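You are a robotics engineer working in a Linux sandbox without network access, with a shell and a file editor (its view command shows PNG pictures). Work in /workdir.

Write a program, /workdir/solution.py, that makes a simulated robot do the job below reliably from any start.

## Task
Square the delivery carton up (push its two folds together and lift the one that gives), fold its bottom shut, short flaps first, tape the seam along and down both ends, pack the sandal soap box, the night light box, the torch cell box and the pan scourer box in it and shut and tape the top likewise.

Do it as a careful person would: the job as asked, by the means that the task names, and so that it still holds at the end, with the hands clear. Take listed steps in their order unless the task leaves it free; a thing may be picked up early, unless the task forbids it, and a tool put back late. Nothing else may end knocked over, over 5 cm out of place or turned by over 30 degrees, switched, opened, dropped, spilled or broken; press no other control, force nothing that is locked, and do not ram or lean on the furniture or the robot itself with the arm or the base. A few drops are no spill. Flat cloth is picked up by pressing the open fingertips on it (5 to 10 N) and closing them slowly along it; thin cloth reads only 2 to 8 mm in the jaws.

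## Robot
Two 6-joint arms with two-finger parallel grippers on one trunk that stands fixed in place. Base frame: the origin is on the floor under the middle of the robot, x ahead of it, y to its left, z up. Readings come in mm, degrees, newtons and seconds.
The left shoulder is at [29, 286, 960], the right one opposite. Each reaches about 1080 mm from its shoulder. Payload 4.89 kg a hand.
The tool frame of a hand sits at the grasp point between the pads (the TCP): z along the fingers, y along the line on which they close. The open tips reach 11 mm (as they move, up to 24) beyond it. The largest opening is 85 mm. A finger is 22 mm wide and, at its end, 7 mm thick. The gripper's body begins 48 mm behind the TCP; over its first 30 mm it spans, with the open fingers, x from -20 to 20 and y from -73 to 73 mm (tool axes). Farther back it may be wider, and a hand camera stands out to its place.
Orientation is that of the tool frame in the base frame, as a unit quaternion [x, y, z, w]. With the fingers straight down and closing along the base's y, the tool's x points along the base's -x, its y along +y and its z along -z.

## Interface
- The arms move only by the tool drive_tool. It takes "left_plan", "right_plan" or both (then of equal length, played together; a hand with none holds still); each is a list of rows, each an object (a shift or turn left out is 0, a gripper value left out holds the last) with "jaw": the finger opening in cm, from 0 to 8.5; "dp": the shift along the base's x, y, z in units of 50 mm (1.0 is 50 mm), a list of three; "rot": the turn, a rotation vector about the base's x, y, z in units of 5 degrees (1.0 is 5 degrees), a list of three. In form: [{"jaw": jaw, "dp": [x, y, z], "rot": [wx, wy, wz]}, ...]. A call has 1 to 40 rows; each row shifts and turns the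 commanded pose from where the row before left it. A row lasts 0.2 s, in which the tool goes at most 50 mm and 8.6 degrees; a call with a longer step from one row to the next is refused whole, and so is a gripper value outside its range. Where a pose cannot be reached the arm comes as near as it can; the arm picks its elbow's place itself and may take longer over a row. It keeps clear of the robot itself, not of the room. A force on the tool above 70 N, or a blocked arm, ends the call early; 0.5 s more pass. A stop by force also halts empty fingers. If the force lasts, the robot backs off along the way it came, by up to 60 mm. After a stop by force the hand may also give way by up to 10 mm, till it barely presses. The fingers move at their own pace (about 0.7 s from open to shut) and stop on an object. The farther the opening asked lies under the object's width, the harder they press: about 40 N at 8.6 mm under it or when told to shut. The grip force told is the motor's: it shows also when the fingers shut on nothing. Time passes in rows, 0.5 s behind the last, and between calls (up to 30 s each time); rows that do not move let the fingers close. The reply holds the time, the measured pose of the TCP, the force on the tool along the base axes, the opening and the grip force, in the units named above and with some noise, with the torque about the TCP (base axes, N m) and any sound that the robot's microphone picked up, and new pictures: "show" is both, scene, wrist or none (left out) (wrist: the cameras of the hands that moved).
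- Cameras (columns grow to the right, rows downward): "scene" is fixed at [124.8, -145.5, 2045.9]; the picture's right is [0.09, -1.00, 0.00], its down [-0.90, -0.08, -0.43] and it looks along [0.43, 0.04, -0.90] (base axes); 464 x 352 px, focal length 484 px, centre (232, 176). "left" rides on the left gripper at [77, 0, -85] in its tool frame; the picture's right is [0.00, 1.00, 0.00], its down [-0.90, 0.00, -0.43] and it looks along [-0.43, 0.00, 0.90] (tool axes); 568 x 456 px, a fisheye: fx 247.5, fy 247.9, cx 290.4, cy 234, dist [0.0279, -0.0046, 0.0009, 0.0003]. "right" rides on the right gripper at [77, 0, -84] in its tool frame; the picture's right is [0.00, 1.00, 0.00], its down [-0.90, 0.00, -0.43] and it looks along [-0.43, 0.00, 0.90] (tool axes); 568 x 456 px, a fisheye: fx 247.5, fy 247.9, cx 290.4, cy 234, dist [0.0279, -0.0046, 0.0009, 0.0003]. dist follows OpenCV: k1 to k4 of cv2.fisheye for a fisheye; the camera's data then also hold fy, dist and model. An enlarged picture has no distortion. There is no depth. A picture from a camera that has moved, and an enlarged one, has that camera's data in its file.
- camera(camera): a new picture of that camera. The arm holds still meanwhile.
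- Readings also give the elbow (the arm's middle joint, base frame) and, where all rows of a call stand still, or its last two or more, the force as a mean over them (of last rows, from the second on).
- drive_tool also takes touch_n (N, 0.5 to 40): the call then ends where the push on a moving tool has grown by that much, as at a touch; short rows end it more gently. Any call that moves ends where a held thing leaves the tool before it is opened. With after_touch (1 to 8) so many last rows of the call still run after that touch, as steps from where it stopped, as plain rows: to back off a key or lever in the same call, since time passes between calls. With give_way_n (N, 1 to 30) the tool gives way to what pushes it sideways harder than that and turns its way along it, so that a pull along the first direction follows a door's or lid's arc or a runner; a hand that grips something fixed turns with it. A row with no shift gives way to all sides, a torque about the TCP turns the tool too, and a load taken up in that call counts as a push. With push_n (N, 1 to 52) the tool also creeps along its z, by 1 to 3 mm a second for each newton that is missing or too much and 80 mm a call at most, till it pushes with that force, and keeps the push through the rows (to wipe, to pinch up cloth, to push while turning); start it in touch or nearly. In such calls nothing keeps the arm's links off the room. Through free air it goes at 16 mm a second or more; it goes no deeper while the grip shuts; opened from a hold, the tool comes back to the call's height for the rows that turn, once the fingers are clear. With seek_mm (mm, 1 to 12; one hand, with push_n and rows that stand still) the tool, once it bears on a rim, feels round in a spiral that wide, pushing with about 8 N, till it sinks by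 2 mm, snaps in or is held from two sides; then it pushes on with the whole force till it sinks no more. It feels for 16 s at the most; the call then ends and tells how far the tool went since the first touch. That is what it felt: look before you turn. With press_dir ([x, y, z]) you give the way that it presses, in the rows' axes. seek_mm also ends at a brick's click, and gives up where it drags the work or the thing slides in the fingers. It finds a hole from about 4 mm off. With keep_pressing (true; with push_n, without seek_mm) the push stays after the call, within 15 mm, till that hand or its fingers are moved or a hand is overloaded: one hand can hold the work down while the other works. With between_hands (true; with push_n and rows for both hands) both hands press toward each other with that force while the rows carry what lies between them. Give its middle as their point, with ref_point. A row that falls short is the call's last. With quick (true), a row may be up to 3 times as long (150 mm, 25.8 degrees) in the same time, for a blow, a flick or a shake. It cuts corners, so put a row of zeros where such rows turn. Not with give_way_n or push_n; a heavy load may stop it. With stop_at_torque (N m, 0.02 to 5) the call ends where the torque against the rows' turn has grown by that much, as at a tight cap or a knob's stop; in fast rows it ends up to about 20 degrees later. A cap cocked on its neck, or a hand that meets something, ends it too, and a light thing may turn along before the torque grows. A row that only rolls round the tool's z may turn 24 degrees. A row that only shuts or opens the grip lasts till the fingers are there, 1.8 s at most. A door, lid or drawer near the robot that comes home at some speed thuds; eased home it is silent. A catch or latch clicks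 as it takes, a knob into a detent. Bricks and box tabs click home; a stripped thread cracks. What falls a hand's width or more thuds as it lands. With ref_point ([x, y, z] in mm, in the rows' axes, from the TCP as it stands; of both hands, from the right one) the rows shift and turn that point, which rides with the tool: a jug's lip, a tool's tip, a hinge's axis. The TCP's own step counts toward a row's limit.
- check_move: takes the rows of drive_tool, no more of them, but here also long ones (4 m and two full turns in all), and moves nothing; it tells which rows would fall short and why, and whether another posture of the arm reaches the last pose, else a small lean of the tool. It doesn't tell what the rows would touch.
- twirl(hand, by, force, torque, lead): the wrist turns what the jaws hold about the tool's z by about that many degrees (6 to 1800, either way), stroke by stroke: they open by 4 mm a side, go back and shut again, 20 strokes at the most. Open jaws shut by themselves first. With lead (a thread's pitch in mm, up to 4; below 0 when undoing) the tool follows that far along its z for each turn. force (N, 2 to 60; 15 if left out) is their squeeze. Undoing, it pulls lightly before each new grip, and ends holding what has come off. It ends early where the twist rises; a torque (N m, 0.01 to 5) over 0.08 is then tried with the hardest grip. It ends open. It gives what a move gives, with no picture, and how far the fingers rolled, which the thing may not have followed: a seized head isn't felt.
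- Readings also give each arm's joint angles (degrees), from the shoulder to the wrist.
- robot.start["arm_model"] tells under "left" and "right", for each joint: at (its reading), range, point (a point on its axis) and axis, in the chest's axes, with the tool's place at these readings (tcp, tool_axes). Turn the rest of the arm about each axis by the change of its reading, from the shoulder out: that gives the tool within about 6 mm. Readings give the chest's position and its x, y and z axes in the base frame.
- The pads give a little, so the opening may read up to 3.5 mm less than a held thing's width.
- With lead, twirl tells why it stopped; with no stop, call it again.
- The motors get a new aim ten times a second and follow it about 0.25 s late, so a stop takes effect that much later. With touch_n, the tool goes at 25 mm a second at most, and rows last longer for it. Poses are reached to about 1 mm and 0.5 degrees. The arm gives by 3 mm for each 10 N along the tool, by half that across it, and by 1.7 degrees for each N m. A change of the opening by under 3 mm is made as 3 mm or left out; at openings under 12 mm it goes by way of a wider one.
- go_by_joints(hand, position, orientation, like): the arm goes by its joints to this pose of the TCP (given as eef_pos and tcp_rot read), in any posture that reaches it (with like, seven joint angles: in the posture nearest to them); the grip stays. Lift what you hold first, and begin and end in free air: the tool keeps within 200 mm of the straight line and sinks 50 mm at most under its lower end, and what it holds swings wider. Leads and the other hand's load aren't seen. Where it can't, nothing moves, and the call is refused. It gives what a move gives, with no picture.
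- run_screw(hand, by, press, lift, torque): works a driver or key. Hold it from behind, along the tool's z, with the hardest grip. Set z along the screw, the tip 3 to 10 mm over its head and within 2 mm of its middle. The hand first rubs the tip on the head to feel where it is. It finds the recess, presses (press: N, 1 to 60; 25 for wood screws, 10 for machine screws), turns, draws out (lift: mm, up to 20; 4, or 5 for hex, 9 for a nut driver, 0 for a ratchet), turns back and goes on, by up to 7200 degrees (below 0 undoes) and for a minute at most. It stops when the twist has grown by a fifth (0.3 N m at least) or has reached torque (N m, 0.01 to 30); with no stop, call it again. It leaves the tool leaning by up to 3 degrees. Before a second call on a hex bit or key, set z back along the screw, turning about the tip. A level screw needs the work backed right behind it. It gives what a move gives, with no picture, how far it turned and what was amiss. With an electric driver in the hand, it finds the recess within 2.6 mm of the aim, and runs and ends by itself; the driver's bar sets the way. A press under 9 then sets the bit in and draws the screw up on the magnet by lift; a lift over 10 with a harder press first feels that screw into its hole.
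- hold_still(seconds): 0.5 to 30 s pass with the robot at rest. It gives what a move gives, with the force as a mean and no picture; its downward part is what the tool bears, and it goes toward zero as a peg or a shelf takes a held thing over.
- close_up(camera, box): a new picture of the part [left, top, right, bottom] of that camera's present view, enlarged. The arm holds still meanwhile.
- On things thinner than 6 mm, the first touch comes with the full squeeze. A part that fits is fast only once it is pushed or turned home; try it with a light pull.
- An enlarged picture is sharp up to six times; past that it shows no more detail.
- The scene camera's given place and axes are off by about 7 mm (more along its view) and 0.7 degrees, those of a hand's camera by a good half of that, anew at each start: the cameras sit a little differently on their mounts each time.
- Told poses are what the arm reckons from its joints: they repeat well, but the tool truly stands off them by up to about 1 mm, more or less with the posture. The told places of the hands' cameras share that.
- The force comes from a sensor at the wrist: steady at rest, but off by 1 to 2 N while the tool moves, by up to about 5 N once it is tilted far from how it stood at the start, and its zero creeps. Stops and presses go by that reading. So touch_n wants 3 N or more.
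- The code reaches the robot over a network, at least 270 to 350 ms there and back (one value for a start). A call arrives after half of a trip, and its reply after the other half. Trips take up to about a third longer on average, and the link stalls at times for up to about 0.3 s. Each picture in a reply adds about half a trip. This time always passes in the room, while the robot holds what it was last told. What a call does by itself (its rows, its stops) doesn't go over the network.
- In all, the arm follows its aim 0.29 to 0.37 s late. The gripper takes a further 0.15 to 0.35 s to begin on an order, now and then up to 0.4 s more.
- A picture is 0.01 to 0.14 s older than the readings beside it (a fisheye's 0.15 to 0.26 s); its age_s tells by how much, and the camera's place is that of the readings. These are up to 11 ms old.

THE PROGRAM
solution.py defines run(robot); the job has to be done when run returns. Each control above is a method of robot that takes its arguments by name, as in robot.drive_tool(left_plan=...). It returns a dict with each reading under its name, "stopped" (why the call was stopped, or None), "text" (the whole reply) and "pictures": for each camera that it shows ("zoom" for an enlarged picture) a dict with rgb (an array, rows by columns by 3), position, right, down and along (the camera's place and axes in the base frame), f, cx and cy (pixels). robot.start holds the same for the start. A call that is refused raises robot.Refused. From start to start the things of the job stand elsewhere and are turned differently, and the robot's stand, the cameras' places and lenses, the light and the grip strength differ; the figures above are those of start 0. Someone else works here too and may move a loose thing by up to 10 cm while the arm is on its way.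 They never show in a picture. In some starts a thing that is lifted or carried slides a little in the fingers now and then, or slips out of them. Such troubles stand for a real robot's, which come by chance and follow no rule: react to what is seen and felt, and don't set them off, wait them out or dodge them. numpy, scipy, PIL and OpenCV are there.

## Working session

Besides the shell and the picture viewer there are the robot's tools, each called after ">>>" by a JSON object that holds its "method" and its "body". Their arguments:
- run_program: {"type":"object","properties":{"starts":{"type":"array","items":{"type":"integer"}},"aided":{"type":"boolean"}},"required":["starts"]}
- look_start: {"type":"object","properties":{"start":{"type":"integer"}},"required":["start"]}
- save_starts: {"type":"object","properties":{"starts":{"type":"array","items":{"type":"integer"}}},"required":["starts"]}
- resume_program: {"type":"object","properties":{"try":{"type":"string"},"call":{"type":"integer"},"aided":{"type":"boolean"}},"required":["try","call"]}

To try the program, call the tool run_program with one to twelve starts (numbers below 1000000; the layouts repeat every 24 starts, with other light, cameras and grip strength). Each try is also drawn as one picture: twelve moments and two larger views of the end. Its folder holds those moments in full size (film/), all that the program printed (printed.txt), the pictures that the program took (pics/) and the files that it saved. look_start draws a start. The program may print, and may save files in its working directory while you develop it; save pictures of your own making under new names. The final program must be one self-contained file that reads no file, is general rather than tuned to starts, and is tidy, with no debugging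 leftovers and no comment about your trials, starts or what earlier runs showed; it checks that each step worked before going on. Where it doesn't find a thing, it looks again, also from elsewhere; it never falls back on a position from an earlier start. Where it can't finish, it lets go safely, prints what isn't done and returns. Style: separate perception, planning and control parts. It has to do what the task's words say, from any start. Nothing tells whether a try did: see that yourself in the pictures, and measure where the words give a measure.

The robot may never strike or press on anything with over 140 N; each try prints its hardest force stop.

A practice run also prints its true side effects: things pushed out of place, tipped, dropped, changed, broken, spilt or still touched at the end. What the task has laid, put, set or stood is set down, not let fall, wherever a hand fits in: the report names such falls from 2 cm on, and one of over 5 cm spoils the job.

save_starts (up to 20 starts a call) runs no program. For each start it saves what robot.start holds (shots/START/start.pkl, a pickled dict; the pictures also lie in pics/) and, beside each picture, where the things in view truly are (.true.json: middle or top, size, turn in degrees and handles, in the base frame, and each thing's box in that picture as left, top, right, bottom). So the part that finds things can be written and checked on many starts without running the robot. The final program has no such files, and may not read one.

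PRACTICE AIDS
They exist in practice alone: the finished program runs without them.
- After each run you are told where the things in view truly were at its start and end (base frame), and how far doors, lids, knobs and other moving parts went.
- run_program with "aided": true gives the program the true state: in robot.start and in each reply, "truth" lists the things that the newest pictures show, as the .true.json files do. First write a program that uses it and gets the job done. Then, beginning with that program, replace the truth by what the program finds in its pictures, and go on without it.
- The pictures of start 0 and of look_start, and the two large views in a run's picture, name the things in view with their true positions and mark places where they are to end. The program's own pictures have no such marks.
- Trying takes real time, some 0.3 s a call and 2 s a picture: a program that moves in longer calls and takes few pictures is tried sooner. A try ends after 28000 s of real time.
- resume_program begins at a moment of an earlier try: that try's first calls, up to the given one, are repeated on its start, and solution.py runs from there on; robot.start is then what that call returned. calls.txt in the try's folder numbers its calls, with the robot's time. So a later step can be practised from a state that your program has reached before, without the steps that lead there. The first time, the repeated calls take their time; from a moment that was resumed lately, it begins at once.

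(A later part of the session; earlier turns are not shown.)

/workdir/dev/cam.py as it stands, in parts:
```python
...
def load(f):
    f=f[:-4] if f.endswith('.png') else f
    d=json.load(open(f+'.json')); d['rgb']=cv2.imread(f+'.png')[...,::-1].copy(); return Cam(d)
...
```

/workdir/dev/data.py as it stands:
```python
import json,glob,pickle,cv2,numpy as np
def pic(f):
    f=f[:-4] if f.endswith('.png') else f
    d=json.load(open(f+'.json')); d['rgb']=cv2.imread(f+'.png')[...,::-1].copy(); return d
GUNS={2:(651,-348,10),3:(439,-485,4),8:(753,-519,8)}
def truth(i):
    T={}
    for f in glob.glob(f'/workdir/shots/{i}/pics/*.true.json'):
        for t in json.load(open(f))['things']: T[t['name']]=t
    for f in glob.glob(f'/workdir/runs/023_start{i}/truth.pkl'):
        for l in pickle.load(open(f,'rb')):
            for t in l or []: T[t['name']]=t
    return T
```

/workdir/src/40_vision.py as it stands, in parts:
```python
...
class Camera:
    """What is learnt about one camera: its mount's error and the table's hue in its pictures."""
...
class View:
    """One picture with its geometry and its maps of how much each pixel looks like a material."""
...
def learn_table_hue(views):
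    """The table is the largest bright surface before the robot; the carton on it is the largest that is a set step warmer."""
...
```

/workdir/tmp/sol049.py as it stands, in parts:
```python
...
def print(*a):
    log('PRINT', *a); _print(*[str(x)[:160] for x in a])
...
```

View /workdir/tmp/m.png

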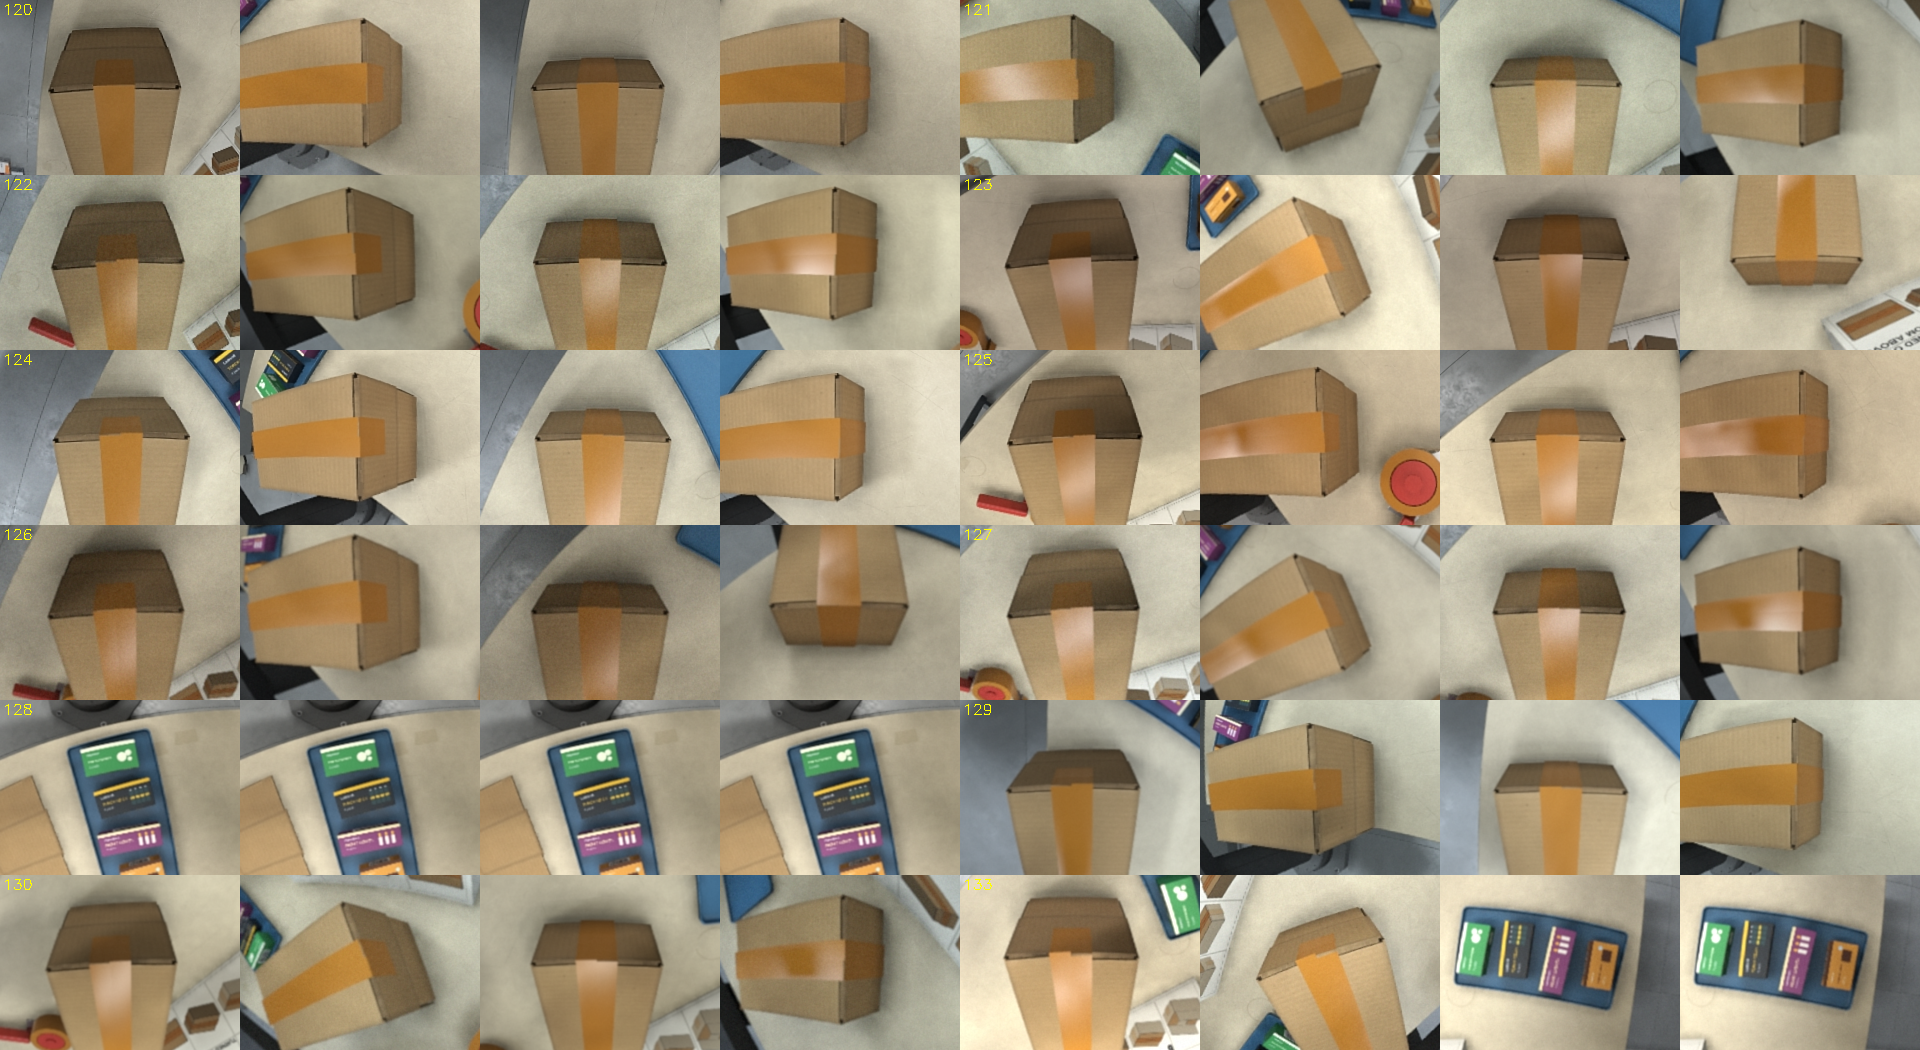

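```bash
cd /workdir; cat dev/hues2.py; ls shots/5000 shots/5000/pics; cat src/40_vision.py
```

```text
exec(open('/workdir/dev/lib.py').read())
import os
seen=pickle.load(open('/workdir/tmp/surveyed.pkl','rb'))
def views_of(d):
    files=[f for f in sorted(glob.glob(d+'/pics/*.png')) if not os.path.basename(f).startswith('000')][:7]
    cams={k:Camera() for k in ('left','right','scene')}
    return [View(pic(f),cams[f[:-4].split('_')[-1]]) for f in files],cams
if __name__=='__main__':
  P=grid(np.arange(400,951,6.),np.arange(-600,451,6.),[750.])
  for n,d in sorted(seen.items()):
    V,cams=views_of(d)
    learn_table_hue(V); out=[]
    for k,c in cams.items():
        H=[]
        for v in V:
            if v.camera is c:
                px=v.project(P); ok=lookup(((v.light>0.6)&~v.clipped).astype(np.float32),px)>0.99
                H.append(np.stack([lookup(np.ascontiguousarray(v.hue[...,i]),px) for i in (0,1)],-1)[ok])
        H=np.vstack(H); w=H.sum(1); C=np.arange(-0.2,0.8,0.01); cnt=np.array([(abs(w-x)<0.025).sum() for x in C]); b=C[cnt.argmax()]
        rest=cnt*(abs(C-b)>0.08); 
        new=np.median(H[abs(w-b)<0.03],axis=0)
        out.append(f'{k[0]} old {c.table_hue.sum():.2f} new {new.sum():.2f} n{cnt.max():6d} 2nd {C[rest.argmax()]:+.2f} {rest.max()/cnt.max():.2f}'+(' !!' if abs(new.sum()-c.table_hue.sum())>0.02 else '   '))
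    print(f'{n:3d}',' | '.join(out))
shots/5000:
pics
start.pkl

shots/5000/pics:
000_left.json
000_left.png
000_left.true.json
000_right.json
000_right.png
000_right.true.json
000_scene.json
000_scene.png
000_scene.true.json
# ======================================================================================
# Perception: cameras, colours, and the fit of a shape's outline to pictures
# ======================================================================================
USUAL_HEIGHT = 750.0  # of a work table
TABLE_HUE = np.array([0.034, 0.131])  # in a picture with no colour cast


def ramp(value, low, high):
    return np.clip((value - low) / (high - low), 0, 1).astype(np.float32)


def hues_of(rgb):
    """How much redder than green, and greener than blue, pixels are."""
    return -np.diff(np.log(rgb + 6), axis=-1)


def lookup(image, pixels):
    """The image's values at pixels [..., 2], 0 outside of it."""
    flat = np.clip(pixels.reshape(-1, 2), -9, 9999).astype(np.float32)
    padded = np.vstack([flat, np.zeros((-len(flat) % 1024, 2), np.float32)]).reshape(-1, 1024, 2)
    return cv2.remap(image, padded, None, cv2.INTER_LINEAR).ravel()[:len(flat)].reshape(pixels.shape[:-1])


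class Camera:
    """What is learnt about one camera: its mount's error and the table's hue in its pictures."""

    def __init__(self):
        self.mount = np.zeros(6)
        self.table_hue = TABLE_HUE


class View:
    """One picture with its geometry and its maps of how much each pixel looks like a material."""

    def __init__(self, picture, camera):
        self.data, self.camera = picture, camera
        self.told = pose_of(picture["position"], np.array(picture["right"]), picture["along"])
        self.rgb = rgb = cv2.GaussianBlur(np.asarray(picture["rgb"], np.float32), (0, 0), 0.6)
        self.light = rgb.mean(-1) / np.percentile(rgb.mean(-1), 92)
        self.clipped = rgb.max(-1) > 250
        self.maps = {}

    def pose(self, mount=None):
        mount = self.camera.mount if mount is None else mount
        return self.told @ shift(mount[:3]) @ turn(mount[3:])

    def project(self, points, mount=None):
        pose, data = self.pose(mount), self.data
        pose = pose.astype(points.dtype)
        x, y, z = np.moveaxis((points - pose[:3, 3]) @ pose[:3, :3], -1, 0)
        if data.get("model") == "fisheye":
            off_axis = np.hypot(x, y) + 1e-9
            angle = np.arctan2(off_axis, z)
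            (k1, k2, k3, k4), square = map(float, data["dist"]), angle ** 2
            scale = angle * (1 + square * (k1 + square * (k2 + square * (k3 + square * k4)))) / off_axis
        else:
            scale = 1 / np.maximum(z, 1e-3)
        return np.stack([data["cx"] + data["f"] * x * scale, data["cy"] + data.get("fy", data["f"]) * y * scale], -1)

    def colours(self, points):
        """The two hues, the lightness and whether it is clipped, where points lie in the picture."""
        pixels = self.project(points)
        layers = (*np.moveaxis(hues_of(self.rgb), -1, 0), self.light, self.clipped)
        return np.stack([lookup(np.ascontiguousarray(layer, np.float32), pixels) for layer in layers], -1)

    def bright_hues(self, points):
        colours = self.colours(points)
        return colours[(colours[:, 2] > 0.6) & (colours[:, 3] == 0), :2]

    def likeness(self, material):
        if material not in self.maps:
            self.maps[material] = self._classify(material)
        return self.maps[material]

    def tints(self):
        """The two hues beyond the table's, with the camera's colour cast taken out."""
        cast = np.r_[0, np.cumsum(TABLE_HUE - self.camera.table_hue)]
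        return np.moveaxis(hues_of(self.rgb * np.exp(cast.mean() - cast)) - TABLE_HUE, -1, 0)

    def _classify(self, material):
        red, yellow = self.tints
        warm, light = red + yellow, self.light
        if isinstance(material, Goods):
            distance = np.hypot(red - material.hue[0], yellow - material.hue[1])
            own = ramp(distance, 0.42, 0.25)
            if material is TORCH_CELLS:
                own = ramp(distance, 0.25, 0.12) * ramp(light, 0.55, 0.4)
            if material is SOAP:
                own = np.maximum(own, ramp(red - yellow, 0.06, 0.16) * ramp(warm, 0, 0.12) * ramp(red, 0.7, 0.55))
            own = own * ramp(light, 0.04, 0.08)
            close_by = ramp(cv2.GaussianBlur(own, (0, 0), 4), 0.03, 0.1)
            stripe = ramp(light, 0.45, 0.6) * (1 - self.likeness("tray")) * (1 - self.likeness("table"))
            return np.maximum(own, close_by * stripe * (1 - self.likeness("card") * (material is not TORCH_CELLS)))
        rules = {
            "seen": lambda: np.maximum(ramp(light, 0.25, 0.36), ramp(np.hypot(red + 0.03, yellow + 0.11), 0.14, 0.24)),
            "above fingers": lambda: np.maximum(self.likeness("seen"), ramp(light, 0.03, 0.06) * self._upper_half()),
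            "card": lambda: ramp(warm, 0.05, 0.25) * ramp(abs(red - 0.4 * warm), 0.25, 0.15),
            "red": lambda: ramp(red - 0.3 * yellow, 0.25, 0.65) * ramp(yellow, -0.35, -0.25),
            "roll": lambda: np.maximum(ramp(warm, 0.3, 0.6) * ramp(yellow, -0.35, -0.25), self.likeness("red")),
            "tray": lambda: ramp(warm, -0.3, -0.55) * ramp(yellow, -0.05, -0.2),
            "table": lambda: (np.maximum(ramp(abs(warm - 0.01), 0.11, 0.06), self.clipped * ramp(warm, -0.13, -0.09))
                              * ramp(abs(red), 0.12, 0.08) * ramp(light, 0.3, 0.45)),
            "paper": lambda: np.maximum(ramp(warm, -0.04, -0.1), self.clipped) * ramp(light, 0.45, 0.6),
            "print": lambda: ramp(warm, -0.06, 0.06),
        }
        return rules[material]().astype(np.float32)

    def known(self, material):
        """Where a pixel tells something: the robot's dark parts hide all but dark goods."""
        if material == "table":
            return self.likeness("seen") * np.where(self.clipped, np.float32(0.2), np.float32(1))
        return self.likeness("above fingers" if material is TORCH_CELLS else "seen")

    def _upper_half(self):
        rows = np.arange(len(self.light))[:, None]
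        return (rows < self.data["cy"] + 15) | (self.data.get("model") != "fisheye")


def learn_table_hue(views):
    """The table is the largest bright surface before the robot; the carton on it is the largest that is a set step warmer."""
    area = grid(np.arange(400, 951, 6), np.arange(-600, 451, 6), [USUAL_HEIGHT])
    for camera in {view.camera for view in views}:
        hues = np.vstack([view.bright_hues(area) for view in views if view.camera is camera])
        warm = hues.sum(1)
        centres = np.arange(-0.5, 0.9, 0.01)
        table, card = ((abs(warm - column(centres + step)) < 0.025).mean(1) for step in (0, 0.3))
        camera.table_hue = np.median(hues[abs(warm - centres[np.argmax(table ** 2 * (card + 0.003))]) < 0.03], axis=0)


def outline(view, solids, spacing):
    """Samples on the solids' common outline: weights of the corners, and directions along and out."""
    corners = np.vstack(solids)
    eye = view.pose()[:3, 3]
    gaze = pose_of(eye, X + 0.3 * Y, corners.mean(0) - eye)

    def flatten(points):
        local = (points - eye) @ gaze[:3, :3]
        return 300 * local[..., :2] / np.maximum(local[..., 2:], 5)

    weights, tangents, outwards, hulls, first = [], [], [], [], 0
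    for solid in solids:
        hull = first + cv2.convexHull(flatten(solid).astype(np.float32), returnPoints=False).ravel()
        hulls.append(flatten(corners[hull]))
        for a, b in zip(hull, np.roll(hull, -1)):
            count = max(1, int(np.linalg.norm(corners[b] - corners[a]) / spacing))
            t = (np.arange(count) + 0.5) / count
            block = np.zeros((count, len(corners)))
            block[:, a], block[:, b] = 1 - t, t
            out = unit(np.cross(corners[b] - corners[a], corners[a] - eye))
            weights.append(block)
            tangents += [unit(corners[b] - corners[a])] * count
            outwards += [out * np.sign(out @ (corners[a] - solid.mean(0)))] * count
        first += len(solid)
    weights, tangents, outwards = np.vstack(weights), np.array(tangents), np.array(outwards)
    beside = flatten(weights @ corners + 0.8 * outwards)
    free = np.ones(len(weights), bool)
    for hull in hulls:
        edges, offsets = np.roll(hull, -1, 0) - hull, beside[:, None] - hull
        side = edges[:, 0] * offsets[..., 1] - edges[:, 1] * offsets[..., 0]
        free &= (side > 0).any(1) & (side < 0).any(1)
    return weights[free], tangents[free], outwards[free]


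def silhouette(parts, rim):
    """Marks for `search`: the material lies just inside of each part's outline and not just outside."""
    def marks(view, pose):
        found = []
        for material, solids in parts:
            solids = [apply(pose, solid) for solid in solids]
            corners = np.vstack(solids)
            weights, _, out = outline(view, solids, np.ptp(corners, axis=0).max() / 12)
            found += [(weights @ corners - 0.8 * rim * out, material, 1), (weights @ corners + rim * out, material, -1)]
            if len(parts) == 1:
                found.append(((weights @ corners + corners.mean(0)) / 2, material, 0.5))
        return found
    return marks


def leaflet_marks(_, pose):
    """The leaflet has two rows of four brown drawings on white paper, and table before it."""
    columns = np.array([-146, -48, 51, 149])
    drawings = leaflet_face(np.r_[columns - 18, columns + 18], (0.2, 0.28, 0.62, 0.72))
    paper = np.vstack([leaflet_face(np.arange(-195, 196, 30), (0.06, 0.4)), leaflet_face((-202, 202), (0.2, 0.3, 0.6, 0.7))])
    before = grid(np.arange(-195, 196, 30), [-112], [0])
    return [(apply(pose, drawings), "print", 1), (apply(pose, paper), "paper", 1), (apply(pose, before), "paper", -0.5)]


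def search(views, marks, height, centre, reach, yaws, step):
    """The place, within `reach` of `centre`, at which the marks fall best on their materials."""
    steps = np.arange(-reach, reach + 1, step)
    offsets = grid(steps, steps, [0])
    scores = np.zeros((len(yaws), len(offsets)))
    for (k, yaw), view in itertools.product(enumerate(yaws), views):
        for points, material, weight in marks(view, planar([*centre, yaw], height)):
            pixels = view.project((points + offsets[:, None]).astype(np.float32))
            votes = (lookup(view.likeness(material), pixels) - 0.5) * lookup(view.known(material), pixels)
            scores[k] += weight * votes.mean(1) / len(views)
    k, best = np.unravel_index(scores.argmax(), scores.shape)
    return np.array([*(offsets[best, :2] + centre), yaws[k]]), scores.max()


def find_edges(view, material, points, tangents, outwards, reach):
    """For outline samples: the material's nearest edge pixel, its weighted normal, whether found, whether in sight."""
    pixels = view.project(points)
    normals = unit(view.project(points + tangents) - pixels)[:, ::-1] * [1, -1]
    per_mm = dot(view.project(points + outwards) - pixels, normals)
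    normals, per_mm = normals * np.sign(per_mm)[:, None], abs(per_mm)
    limit = np.clip(reach * per_mm, 2, 20)
    steps = np.arange(-limit.max() - 3, limit.max() + 3.1, 0.5)
    line = pixels[:, None] + steps[:, None] * normals[:, None]
    along = normals[:, None, ::-1] * [1, -1]
    profile = sum(lookup(view.likeness(material), line + k * along) for k in (-1, 0, 1)) / 3
    drop = cv2.filter2D(profile, -1, np.array([[1, 1, 1, 1, 0, -1, -1, -1, -1]]) / 4, borderType=cv2.BORDER_REPLICATE)
    known = cv2.erode(lookup(view.known(material), line), np.ones((1, 13)))
    merit = drop * (known > 0.3) * (abs(steps) <= limit[:, None]) * (1 - 0.3 * (steps / limit[:, None]) ** 2)
    best = merit.argmax(1)
    near = (abs(steps - steps[best, None]) <= 1) * np.maximum(drop, 1e-6) ** 2
    offset = (near * steps).sum(1) / near.sum(1)
    visible = known[:, np.argmin(abs(steps))] > 0.3
    return pixels + offset[:, None] * normals, normals / np.hypot(1, per_mm)[:, None], merit.max(1) > 0.3, visible


Fit = namedtuple("Fit", "values share spread")


def fit(views, parts, start, sigma, reaches=(12, 8, 5, 3, 3), calibrate=False):
    """Refine a shape's values so that its outline lies on the edges in the views.

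    `parts` is a list of (material, function from the values to solids); `sigma` says how far the
    values may stray from `start`. With `calibrate` the cameras' mounts are fitted too. Returns the
    values, the share of the visible outline that was met in the better views, and the values' spread.
    """
    cameras = list(dict.fromkeys(view.camera for view in views)) if calibrate else []
    count = len(start)
    prior = np.r_[start, np.zeros(6 * len(cameras))]
    sigma = np.r_[sigma, [3, 3, 4, 0.4, 0.4, 0.4] * len(cameras)]
    values = np.concatenate([start] + [camera.mount for camera in cameras]).astype(float)
    for reach in reaches:
        marks, visible = [], dict.fromkeys(views, 0)
        for (k, (material, shape)), view in itertools.product(enumerate(parts), views):
            solids = shape(values[:count])
            weights, tangents, outwards = outline(view, solids, 7)
            edge, normal, found, seen = find_edges(view, material, weights @ np.vstack(solids), tangents, outwards, reach)
            marks.append((k, view, weights[found], edge[found], normal[found]))
            visible[view] += (seen | found).sum()

        def residuals(trial):
            corners = [np.vstack(shape(trial[:count])) for _, shape in parts]
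            mounts = dict(zip(cameras, trial[count:].reshape(-1, 6)))
            return np.concatenate([dot(view.project(weights @ corners[k], mounts.get(view.camera)) - edge, normal)
                                   for k, view, weights, edge, normal in marks])

        miss = residuals(values)
        slope = np.column_stack([(residuals(values + step) - miss) / 0.05 for step in 0.05 * np.eye(len(values))])
        change = np.zeros(len(values))
        for _ in range(4):
            trust = 0.25 / (1 + ((miss + slope @ change) / (0.4 + 0.15 * reach)) ** 2)
            information = slope.T @ (trust[:, None] * slope) + np.diag(1 / sigma ** 2)
            change = np.linalg.solve(information, (prior - values) / sigma ** 2 - slope.T @ (trust * miss))
        values = values + change
        for camera, mount in zip(cameras, values[count:].reshape(-1, 6)):
            camera.mount = mount
    sources = np.array([view for _, view, weights, _, _ in marks for _ in weights])
    met = Counter(sources[abs(miss + slope @ change) < 1.5])
    telling = sorted(views, key=lambda view: -met[view])[:max(2, (len(views) + 1) // 2)]
    share = sum(met[view] for view in telling) / max(sum(visible[view] for view in telling), 20)
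    return Fit(values[:count], share, np.sqrt(np.diag(np.linalg.inv(information)))[:count])


def placed(shape, height):
    """A function from (x, y, yaw, further values of the shape) to its solids in the base frame."""
    def solids(values):
        pose = planar(values[:3], height)
        return [apply(pose, solid) for solid in (shape(*values[3:]) if callable(shape) else shape)]
    return solids


# The table as a map of cells, seen from above.
CELL = 8.0
MAP = np.stack(np.meshgrid(np.arange(150, 1300, CELL), np.arange(-1000, 800, CELL), 0, indexing="ij"), -1)[:, :, 0]


def plan_views(views, material, height):
    """For each view, the material's map on a level plane, and where that view tells something."""
    pixels = [view.project(MAP + height * Z) for view in views]
    return (np.array([lookup(view.likeness(material), p) for view, p in zip(views, pixels)]),
            np.array([lookup(view.known(material), p) for view, p in zip(views, pixels)]))


def plan_view(views, material, height):
    like, known = plan_views(views, material, height)
    return (like * known).sum(0) / (known.sum(0) + 0.5)


def densest(chart, size):
    """The middle of the patch of this size that holds the most of a map."""
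    blurred = cv2.GaussianBlur(chart.astype(np.float32), (0, 0), size / 3 / CELL)
    return MAP[np.unravel_index(blurred.argmax(), blurred.shape)][:2]


def table_height_by_sight(views):
    """The height at which the views agree best on where card lies."""
    def agreement(height):
        like, known = plan_views(views, "card", height)
        both = (like * known).sum(0) ** 2 - ((like * known) ** 2).sum(0)
        return both.sum() / ((like * known * (known.sum(0) - known)).sum() + 1)
    return max(USUAL_HEIGHT + np.arange(-150, 150, 10), key=agreement) - 10


def table_place(views, height):
    """The place, with x away from the robot, at which the table's top covers the most of its colour."""
    like, known = plan_views(views, "table", height)
    chart = (((like - 0.4) * known).sum(0) / (known.sum(0) + 0.5)).astype(np.float32)
    steps = np.arange(-1000, 1000, CELL)
    cells, found = np.stack(np.meshgrid(steps, steps, 0, indexing="ij"), -1)[:, :, 0], []
    for yaw in range(-60, 61):
        points = apply(planar([*MAP.mean((0, 1))[:2], yaw], 0), cells)
        turned = lookup(chart, (points - MAP[0, 0])[..., 1::-1] / CELL)
        covered = cv2.blur(turned, tuple(int(half / CELL) * 2 + 1 for half in TABLE_HALF[::-1]), borderType=cv2.BORDER_CONSTANT)
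        found.append((covered.max(), *points[np.unravel_index(covered.argmax(), covered.shape)][:2], yaw))
    score, *place = max(found)
    if score < 0:
        raise Failed("the table is not in sight")
    return np.array(place)
```

```bash
cd /workdir; cat > dev/casts.py <<'E'
import pickle,glob,sys,numpy as np,cv2
exec(open('/workdir/dev/lib.py').read())
for d in sorted(glob.glob('/workdir/shots/5*')):
    S=pickle.load(open(d+'/start.pkl','rb')); out=[]
    for k,p in S['pictures'].items():
        c=Camera(); v=View(p,c)
        try: learn_table_hue([v]); w=c.table_hue
        except Exception as e: w=np.array([9,9])
        g=np.asarray(p['rgb'],np.float32).mean(-1)
        out.append(f"{k[0]} r{w[0]:+.2f} y{w[1]:+.2f} L{np.percentile(g,92):3.0f} c{v.clipped.mean():.2f} n{np.median(abs(g-cv2.GaussianBlur(g,(0,0),1.5))):.1f}")
    print(d.split('/')[-1],' | '.join(out))
E
OMP_NUM_THREADS=1 python3 dev/casts.py; cat tmp/dry.txt
```

```text
5 s r+0.02 y+0.13 L189 c0.00 n1.1 | r r+0.02 y+0.14 L220 c0.01 n1.3 | l r+0.05 y+0.12 L222 c0.06 n1.6
5000 s r+0.03 y+0.13 L201 c0.00 n1.6 | r r+0.04 y+0.14 L200 c0.00 n1.2 | l r+0.02 y+0.14 L186 c0.00 n1.4
5001 s r+0.03 y+0.14 L193 c0.00 n1.3 | r r+0.01 y+0.14 L193 c0.00 n1.7 | l r-0.00 y+0.14 L181 c0.00 n1.0
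5002 s r-0.00 y+0.11 L185 c0.00 n1.2 | r r+0.04 y+0.14 L232 c0.04 n1.1 | l r+0.06 y+0.16 L191 c0.00 n0.9
5003 s r+0.01 y+0.11 L203 c0.00 n1.8 | r r+0.03 y+0.12 L200 c0.00 n0.7 | l r+0.02 y+0.11 L198 c0.00 n0.6
5004 s r+0.06 y+0.12 L204 c0.00 n1.2 | r r+0.03 y+0.10 L197 c0.00 n1.0 | l r+0.09 y+0.15 L149 c0.00 n0.8
5005 s r+0.03 y+0.14 L188 c0.00 n1.0 | r r+0.05 y+0.14 L218 c0.01 n1.7 | l r+0.04 y+0.15 L169 c0.00 n1.3
5006 s r+0.03 y+0.13 L187 c0.00 n1.2 | r r+0.03 y+0.14 L176 c0.00 n0.7 | l r+0.05 y+0.15 L193 c0.00 n0.7
5007 s r-0.00 y+0.10 L190 c0.00 n1.7 | r r+0.04 y+0.12 L194 c0.00 n1.1 | l r+0.04 y+0.12 L197 c0.00 n1.4
5008 s r+0.05 y+0.13 L167 c0.00 n2.0 | r r-0.01 y+0.10 L186 c0.00 n1.6 | l r-0.00 y+0.10 L155 c0.00 n0.6
5009 s r+0.04 y+0.09 L183 c0.00 n2.0 | r r+0.04 y+0.13 L179 c0.00 n0.9 | l r+0.04 y+0.13 L188 c0.00 n0.6
5010 s r+0.04 y+0.14 L185 c0.00 n1.0 | r r+0.01 y+0.13 L201 c0.00 n1.7 | l r+0.13 y+0.20 L169 c0.00 n0.9
5011 s r+0.06 y+0.14 L178 c0.00 n1.7 | r r+0.01 y+0.12 L173 c0.00 n1.5 | l r+0.01 y+0.11 L174 c0.00 n1.5
5012 s r+0.02 y+0.13 L199 c0.00 n1.1 | r r+0.03 y+0.16 L218 c0.01 n1.2 | l r+0.01 y+0.12 L198 c0.00 n1.7
5013 s r+0.02 y+0.12 L171 c0.00 n1.9 | r r+0.03 y+0.13 L187 c0.00 n1.2 | l r+0.06 y+0.14 L189 c0.01 n1.3
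5014 s r+0.05 y+0.18 L205 c0.01 n1.8 | r r-0.02 y+0.12 L191 c0.00 n1.5 | l r+0.02 y+0.13 L180 c0.00 n0.6
5015 s r+0.08 y+0.17 L199 c0.00 n2.0 | r r+0.01 y+0.13 L237 c0.06 n0.8 | l r+0.01 y+0.12 L170 c0.00 n1.5
5016 s r+0.05 y+0.16 L179 c0.00 n2.0 | r r+0.06 y+0.15 L217 c0.03 n0.9 | l r+0.09 y+0.16 L185 c0.00 n1.3
5017 s r+0.04 y+0.13 L185 c0.00 n1.2 | r r-0.05 y+0.10 L192 c0.00 n1.6 | l r+0.04 y+0.14 L169 c0.00 n0.7
5018 s r+0.03 y+0.15 L203 c0.01 n2.4 | r r+0.04 y+0.14 L195 c0.00 n1.6 | l r+0.04 y+0.13 L184 c0.00 n1.5
5019 s r+0.00 y+0.12 L195 c0.00 n1.7 | r r+0.02 y+0.13 L205 c0.00 n0.9 | l r+0.08 y+0.18 L229 c0.09 n0.8
```

```bash
cd /workdir; cat src/70_job.py | sed -n 1,420p
```

```text
# ======================================================================================
# The job
# ======================================================================================
SURVEY = [{"left": (560, 120, 1150, 180), "right": (560, -440, 1150, 180)},
          {"left": (580, 0, 1090, 90), "right": (580, -340, 1090, 270)},
          {"left": (580, 0, 1090, 250), "right": (580, -360, 1090, 110)}]
WORK_YAWS = np.arange(-100, -19, 10)
Hold = namedtuple("Hold", "thing grip")
TRIES = 4


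class NoPlace(Failed):
    """A thing cannot be brought to any place that suits what is to be done."""


class Worker:
    """Looking, travelling and approaching: what all steps of the job have in common."""

    def __init__(self, robot):
        self.arms, self.scene = Arms(robot), Scene()
        self.cameras = {name: Camera() for name in (*HANDS, "scene")}
        self.held, self.fallen = {}, None
        self.reserved = {}  # places that are kept free for the gun
        self.failures = 0  # of the step in hand

    @property
    def wanted_room(self):
        return 6 + 8 * self.failures

    def space(self, handled=None):
        kept = [] if handled is self.scene.gun else self.reserved.values()
        return Space(self.scene, handled, [apply(planar(place, self.scene.height), solid) for place in kept for solid in GUN_BULK])

    def look(self, cameras):
        return [View(self.arms.picture(name), self.cameras[name]) for name in cameras]

    def glance_round(self, thing, views):
        """Whether views of a thing show that one of its neighbours has been moved."""
        scene, in_hand = self.scene, [hold.thing for hold in self.held.values()]
        return scene.glance([other for other in (scene.gun, scene.tray, *scene.boxes)
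                             if other.place is not None and other not in (thing, *in_hand)], views)

    def take(self, hand, thing, grip):
        self.held[hand] = Hold(thing, grip)
        self.arms.carrying.add(hand)

    def check_hold(self, hand):
        if not self.arms.grips(hand):
            raise Slipped(f"the {self.held[hand].thing.name} has slipped out")

    def forget_hold(self, hand):
        del self.held[hand]
        self.arms.carrying.discard(hand)

    def release(self, hand, jaw):
        self.forget_hold(hand)
        self.arms.set_jaws(**{hand: jaw})

    def note_fall(self):
        """What has left the fingers lies somewhere under the hand now."""
        self.arms.wait(1)
        for hand, (thing, grip) in list(self.held.items()):
            if not self.arms.grips(hand):
                self.forget_hold(hand)
                self.fallen, thing.place = thing, place_of(self.arms.measured(hand) @ np.linalg.inv(grip))

    def travel(self, goals, jaws=None, keep=()):
        """Bring hands through free air to their goals. A hand with none goes to rest, unless it is to `keep` still."""
        arms = self.arms
        goals = {**REST, **{hand: arms.aim[hand] for hand in keep}, **goals}
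        jaws = {hand: jaw for hand, jaw in (jaws or {}).items() if hand not in self.held}
        widest = {hand: max(jaws.get(hand, 0), min(arms.width(hand), 85)) for hand in HANDS}
        loads = {hand: load_of(hold.thing.balls, hold.grip) for hand, hold in self.held.items()}
        way = Space(self.scene, absent=[hold.thing for hold in self.held.values()]).route(arms.aim, goals, widest, loads, keep)
        arms.jaw.update(jaws)
        arms.glide(way, (36 if self.held else 48) / (1 + self.failures / 2))
        arms.forget_aims([hand for hand in HANDS if hand not in keep])

    def survey_views(self, offset=0 * Z):
        """Pictures of the whole table, from above all that stands on it."""
        arms, views = self.arms, []
        for stations in SURVEY:
            goals = {hand: pose_of(station[:3] + offset, heading(station[3]), -Z) for hand, station in stations.items()}
            if self.scene.table.place is None:
                arms.glide(overhead_way(arms.aim, goals), 48)
            else:
                self.travel(goals, dict(left=85, right=85))
            views += self.look(HANDS)
        return views

    def view_from(self, distance, **lookouts):
        """Pictures taken by hands, each of its own point and from one of its azimuths."""
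        space, goals = self.space(), {}
        for hand, (target, azimuths) in lookouts.items():
            plan, margin = space.best(lookout_options(hand, target, distance, azimuths), np.eye(4), self.arms.aim)
            if margin > 5:
                goals[hand] = plan.phases["hover"][hand][0]
                space.idle[hand] = arm_body(hand, goals[hand], 85)
        self.travel(goals, dict(left=85, right=85))
        return self.look(goals)

    def inspect(self, thing):
        """Find a thing anew, from farther and farther off. Returns how far it has moved."""
        scene, views = self.scene, []
        hands = HANDS if thing is scene.carton else ["right" if thing is scene.gun else "left"]
        hands = [hand for hand in hands if hand not in self.held]
        target = apply(scene.pose(thing), np.vstack(thing.solids())).mean(0)
        for distance, azimuths in ((330, (135, 110, 160, 80)), (430, (80, 110, 50, 160))):
            views += self.view_from(distance, **{hand: (target, -SIDES[hand] * np.array(azimuths)) for hand in hands})
            if len(views) > (thing is scene.carton):
                shifted = scene.follow(thing, views)
                if shifted is not None:
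                    self.glance_round(thing, views)
                    return shifted
        if not scene.discover(thing, self.survey_views()):
            raise Failed(f"the {thing.name} is not to be seen")
        return math.inf

    def seek_fallen(self):
        """Find what has fallen, looking first from the side on which the carton does not hide it."""
        scene, thing, views = self.scene, self.fallen, []
        if thing is scene.gun:
            overview = self.survey_views()
            scene.spot_gun(overview)
            scene.follow(scene.carton, overview)
        spot = scene.pose(thing)[:3, 3]
        away = math.degrees(math.atan2(*(thing.place - scene.carton.place)[1::-1]))
        for distance, bearings in ((380, (60, 85, 30, 110)), (480, (110, 80, 140, 170))):
            sides = away + np.outer((1, -1), bearings) * np.sign(cosd(away))
            views += self.view_from(distance, left=(spot, sides[0]), right=(spot, sides[1]))
            found = len(views) > 1 and scene.rediscover(thing, views)
            if found:
                break
        if thing in scene.boxes and scene.over_carton(thing):
            thing.place = None
        elif not found and not scene.rediscover(thing, self.survey_views()):
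            raise Failed(f"the {thing.name} has fallen out of sight")
        self.fallen = None

    def choose(self, thing, options, least=-6):
        """The best of the options; where the step keeps going wrong, a different one."""
        plan, margin = self.space(thing).best(options, self.scene.pose(thing), self.arms.aim, 10 * max(self.failures - 1, 0))
        if margin < least:
            raise Failed(f"there is no room to work on the {thing.name}")
        return plan

    def approach(self, thing, options):
        """Hover over a thing and make sure that it is still there. `options` makes the manoeuvres to choose from."""
        trusted = False
        for _ in range(5):
            plan = self.choose(thing, options())
            self.travel({hand: poses[0] for hand, poses in plan.phases["hover"].items()}, plan.jaws)
            views = self.look(plan.phases["hover"])
            shifted = 0 if trusted else self.scene.confirm(thing, views)
            if shifted is None:
                trusted = self.inspect(thing) < UNMOVED
            elif shifted <= UNMOVED and not self.glance_round(thing, views):
                again = self.choose(thing, options())
                if all(rows_between(poses[0], self.arms.aim[hand], 25) < 1 for hand, poses in again.phases["hover"].items()):
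                    return again
                return plan
        raise Failed(f"the {thing.name} does not keep still")

    def find_place(self, thing, places, solids, wishes, gap, way_there, least=0):
        """The best place for a thing to which one of the manoeuvres `way_there(target)` can bring it.

        A wish is a list of steps that are to be done there, with `least` room; a later wish is a humbler one.
        """
        space, pose = self.space(thing), self.scene.pose(thing)
        for steps in wishes:
            enough, passable = (max(least, 3 - self.failures), -2 * self.failures) if steps is wishes[-1] else (max(least, SCANT), 5)
            for place, margin in itertools.islice(space.ranked_places(places, solids, steps, gap), 60):
                target = self.scene.way_to(thing, place)
                if margin > enough and space.best(way_there(target), pose)[1] > passable:
                    return place
        raise NoPlace(f"there is no place to work on the {thing.name}")

    def back_off(self):
        """Raise the hands clear of whatever they were at, as far as the shelf lets them."""
        arms = self.arms
        arms.forget_aims()
        if self.scene.table.place is None:
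            return
        overhead = Space(self.scene, absent=[thing for thing in self.scene.things() if thing is not self.scene.table])
        for height in (20, 40, 60):
            lifts = {}
            for (hand, aim), way in itertools.product(arms.aim.items(), (Z, Z - X)):
                if aim[2, 3] < 1150 and overhead.margin(arm_body(hand, shift(height * way) @ aim, 85), touching=True) > 0:
                    lifts.setdefault(hand, height * way)
            if lifts:
                with contextlib.suppress(Failed):
                    arms.nudge(15, touch=30, **lifts)


class Job(Worker):
    def __init__(self, robot):
        super().__init__(robot)
        self.troubles = (Failed, ValueError, robot.Refused)
        self.middle = LYING  # the height of the middle of the carton's walls
        self.bend = 0  # how many times the short flaps have been bent on this end of the carton
        self.strip_laid = False  # and not looked at yet
        self.gun_home = None  # where the gun belongs while it is parked elsewhere

    @property
    def rim(self):
        return self.middle + HALF_WALL

    def steps(self):
        def shutting(end):
            return [(f"fold the {end} shut", self.shut_flaps), (f"tape the {end}", self.tape_seam)]

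        return [("find the things", self.find_things), ("make the tape gun ready", self.ready_gun),
                ("square the carton up", self.square_up), ("stand the carton up", self.stand_up), *shutting("bottom"),
                ("lay the carton on its side", self.lay_down), ("set the carton on its bottom", self.set_upright),
                ("open the top", self.splay_flaps),
                *[(f"pack the {box.name}", functools.partial(self.pack, box)) for box in self.scene.boxes],
                *shutting("top"), ("put the tape gun back", self.return_gun), ("clear the hands", lambda: self.travel({}))]

    # ---- finding ----
    def find_things(self):
        scene, views = self.scene, []
        drawn_in = {hand: X * min(0, 560 - aim[0, 3]) for hand, aim in self.arms.aim.items()}  # from under the shelf
        self.arms.move({hand: moved(aim[None], drawn_in[hand], drawn_in[hand] + Z * (1150 - aim[2, 3]))
                        for hand, aim in self.arms.aim.items()}, 30)
        for offset in (0 * Z, -80 * Y + 60 * Z, -90 * X + 90 * Y):
            scene.table.place = None
            views += self.survey_views(offset)
            views += self.look(["scene"])
            missing = scene.survey(views)
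            if not missing:
                break
        else:
            raise Failed("not to be seen: " + ", ".join(thing.name for thing in missing))
        on_table = scene.room_on_table(apply(scene.pose(scene.carton), FEELING_SPOTS)) > 40
        plan = self.choose(scene.carton, feeling_options(FEELING_SPOTS[on_table]))
        (hand, ready), = plan.phases["ready"].items()
        self.travel({hand: plan.phases["hover"][hand][0]}, plan.jaws)
        self.arms.move({hand: ready}, 20, settle=2)
        if not self.arms.nudge(2, touch=4, **{hand: -45 * Z}):
            raise Failed("the table is not where it seemed to be")
        self.arms.wait(0.5)
        scene.correct_height(self.arms.measured(hand)[2, 3] - tip_length(60), views)
        self.arms.move(plan.phases["hover"])

    # ---- squaring ----
    def make_room(self):
        """Slide the flat carton to where it can be squared and then lifted, if it does not lie there already."""
        arms, scene, carton = self.arms, self.scene, self.scene.carton
        squaring_step, lifting_steps = [squaring_options(FLAT)], carrying_steps(LYING, shift(25 * X), LYING, 0)

        def room(steps):
            return self.space(carton).room_for(steps, scene.pose(carton))

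        def options(target):
            return self.space(carton).paired(dragging_steps(target), scene.pose(carton))

        gun_aside = False
        for _ in range(5):
            wishes = [steps for steps in (squaring_step + lifting_steps, squaring_step) if room(steps) <= self.wanted_room]
            if not wishes:
                return
            places = places_near(carton.place, 180, 20, np.arange(-130, -29, 10), FLAT_MIDDLE)
            try:
                place = self.find_place(carton, places, carton.solids(), wishes, 10, options, room(wishes[-1]) + 5)
            except NoPlace:
                if room(squaring_step) > 0 or gun_aside:
                    return
                self.park_gun(100)
                gun_aside = True
                continue
            plan = self.approach(carton, lambda: options(scene.way_to(carton, place)))
            unloaded = {hand: arms.force(hand) for hand in HANDS}
            arms.move({hand: poses[:1] for hand, poses in plan.phases["press"].items()})
            arms.move(plan.phases["press"], 3, settle=2)
            sunk = {hand: arms.press_down(hand, 7, unloaded[hand]) for hand in HANDS}
            arms.move({hand: shift(-sunk[hand] * Z) @ poses for hand, poses in plan.phases["drag"].items()}, 7)
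            arms.move(plan.phases["leave"])
            carton.place = place
            self.inspect(carton)
        raise Failed("the flat carton does not slide")

    def square_up(self):
        arms, carton = self.arms, self.scene.carton
        if len(carton.form):
            self.inspect(carton)
        angle = carton.form[0] if len(carton.form) else FLAT
        if angle < STILL_FLAT:
            self.make_room()
        plan = self.approach(carton, lambda: squaring_options(angle))
        if arms.move(plan.phases["ready"], 12, touch=15):
            raise Failed("a hand met something beside the carton")
        carton.become([("card", tube_shape)], [90], [20], others=[[FLAT], [30], [60]])
        unloaded = arms.force("right")
        arms.move(plan.phases["squeeze"], 4)
        if arms.move(plan.phases["lift"], 6, touch=30):
            raise Failed("neither fold gives")
        if (arms.force("right") - unloaded)[2] < 1.5:
            arms.move({hand: poses[::-1] for hand, poses in plan.phases["lift"].items()}, 10)
            raise Failed("the fingers do not hold the lifted fold down")
        arms.move(plan.phases["let go"], 15)
        arms.move(plan.phases["bend"], 7)
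        arms.wait(20)
        arms.move(plan.phases["leave"], 12)
        corner = np.linalg.inv(self.scene.pose(carton)) @ plan.phases["lift"]["left"][-1] @ [-11, 0, tip_length(60), 1]
        carton.place = carton.place + (corner[0] + 117) * heading(carton.place[2])
        self.inspect(carton)
        if not 85 < carton.form[0] < 99:
            raise Failed("the carton does not stay square")

    # ---- turning the carton ----
    def bring(self, steps, later=()):
        """Move the carton, if need be, to where these steps can be done, and if possible the later ones too."""
        carton = self.scene.carton
        room = self.space(carton).room_for(steps, self.scene.pose(carton))
        if room < self.wanted_room:
            with contextlib.suppress(NoPlace):
                self.carry(0, self.middle, carton.solids(), [[*later, *steps], steps][not later:], room + 5)
                self.inspect(carton)

    def turn_carton(self, turns, middle, solids, wishes):
        """Give the carton a quarter turn that leaves its walls' middle at the height `middle`, unless that is done."""
        if self.middle == middle:
            return
        with contextlib.suppress(NoPlace):  # a fallen gun that cannot be reached yet may be once the carton is turned
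            self.fetch_gun()
        try:
            self.carry(turns, middle, solids, wishes)
        except NoPlace:
            self.bring(carrying_steps(self.middle, np.eye(4), middle, turns))
            self.carry(turns, middle, solids, wishes)

    def carry(self, turns, middle, solids, wishes, least=0, aside=0):
        """Clamp the carton between the hands, turn it and set it down at the best place for what follows.

        Of equally good places, that is the nearest to where it stands, shifted by `aside`.
        """
        arms, scene, carton = self.arms, self.scene, self.scene.carton

        def options(target):
            return self.space(carton).paired(carrying_steps(self.middle, target, middle, turns), scene.pose(carton))

        places = places_near(carton.place + aside, 250, 25, WORK_YAWS)
        wishes = [steps + landing_steps(middle, turns) for steps in wishes]
        place = self.find_place(carton, places, solids, wishes, 25, options, least)
        plan = self.approach(carton, lambda: options(scene.way_to(carton, place)))

        def squeeze():
            return (arms.force("right") - arms.force("left") - unloaded) @ unit(difference(*arms.aim.values())[0]) / 2

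        if arms.move({hand: poses[:1] for hand, poses in plan.phases["near"].items()}, touch=12, settle=2):
            raise Failed("a hand met something beside the carton")
        unloaded = arms.force("right") - arms.force("left")
        arms.move(plan.phases["near"], 6)
        arms.move(plan.phases["squeeze"], 2, settle=2)
        if squeeze() < 8:
            arms.move({hand: poses[::-1] for hand, poses in plan.phases["near"].items()}, 8)
            raise Failed("the hands have no hold on the carton")
        for half in (slice(7), slice(7, None)):
            arms.move({hand: poses[half] for hand, poses in plan.phases["carry"].items()}, 14)
            if squeeze() < 4:
                raise Failed("the carton has slipped from the hands")
            carton.place, carton.views, self.middle = place, [], middle  # past halfway, it would land like that if it fell
        arms.move(plan.phases["lower"], 8)
        arms.move(plan.phases["release"], 5)
        arms.move(plan.phases["leave"])

    def stand_up(self):
        folding, taping = folding_steps(RIM_ON_FLAPS), taping_steps(RIM_ON_FLAPS)
        self.turn_carton(1, ON_FLAPS, standing_shape(RIM_ON_FLAPS, 0, 0, 0, 0), [taping + folding, folding, []])
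        self.expect_flaps(0, 0)

    def lay_down(self):
        self.turn_carton(-1, LYING, lying_shape(1), [carrying_steps(LYING, np.eye(4), ON_BOTTOM, -1), []])
        self.scene.carton.become([("card", lying_shape(1))])
        self.inspect(self.scene.carton)

    def set_upright(self):
        if self.gun_home is not None:
            self.reserved["home"] = self.gun_home
        packing = [splaying_options(RIM_ON_BOTTOM)] + self.packing_steps(self.scene.boxes) + folding_steps(RIM_ON_BOTTOM)
        self.turn_carton(-1, ON_BOTTOM, standing_shape(RIM_ON_BOTTOM, 0, 0, -25, -25), [taping_steps(RIM_ON_BOTTOM) + packing, packing, []])
        self.bend = 0
        self.expect_flaps(0, 0)

    # ---- the flaps ----
    def assume_flaps(self, short, long):
        self.scene.carton.become([("card", functools.partial(standing_shape, self.rim))], [short, short, long, long], [4, 4, 8, 8])

    def expect_flaps(self, short, long):
        """Look at the standing carton, whose flaps should be near these angles. Returns the long flaps' angles."""
        self.assume_flaps(short, long)
        self.inspect(self.scene.carton)
        return self.scene.carton.form[2:]

    def splay_flaps(self):
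        self.bring([splaying_options(self.rim)], self.packing_steps(self.scene.boxes))
        plan = self.approach(self.scene.carton, lambda: splaying_options(self.rim))
        if self.arms.move(plan.phases["ready"], 15, touch=12) or self.arms.move(plan.phases["bend"], 6, touch=20):
            raise Failed("the long flaps do not give")
        self.arms.wait(4)
        self.arms.move(plan.phases["leave"], 20)
        if self.expect_flaps(0, -24).max() > -12:
            raise Failed("the long flaps have sprung back")

    def shut_flaps(self):
        arms, carton = self.arms, self.scene.carton
        self.bring(folding_steps(self.rim), taping_steps(self.rim))
        long = carton.form[2:].mean()
        plan = self.approach(carton, lambda: short_folding_options(self.rim, min(153 + 3 * self.bend, 160)))
        self.bend += 1
        if arms.move(plan.phases["ready"], 15, touch=12) or arms.move(plan.phases["fold"], 8, touch=25):
            raise Failed("the short flaps do not give")
        arms.move(plan.phases["bend"], 5, touch=16)
        arms.wait(min(12 * self.bend, 30))
        arms.move(plan.phases["leave"], 20)
        self.expect_flaps(90, long)

        plan = self.approach(carton, lambda: long_folding_options(self.rim))
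        if arms.move(plan.phases["ready"], 15, touch=12) or arms.move(plan.phases["begin"], 8, touch=18):
            arms.move({hand: poses[::-1] for hand, poses in plan.phases["ready"].items()}, 15)
```

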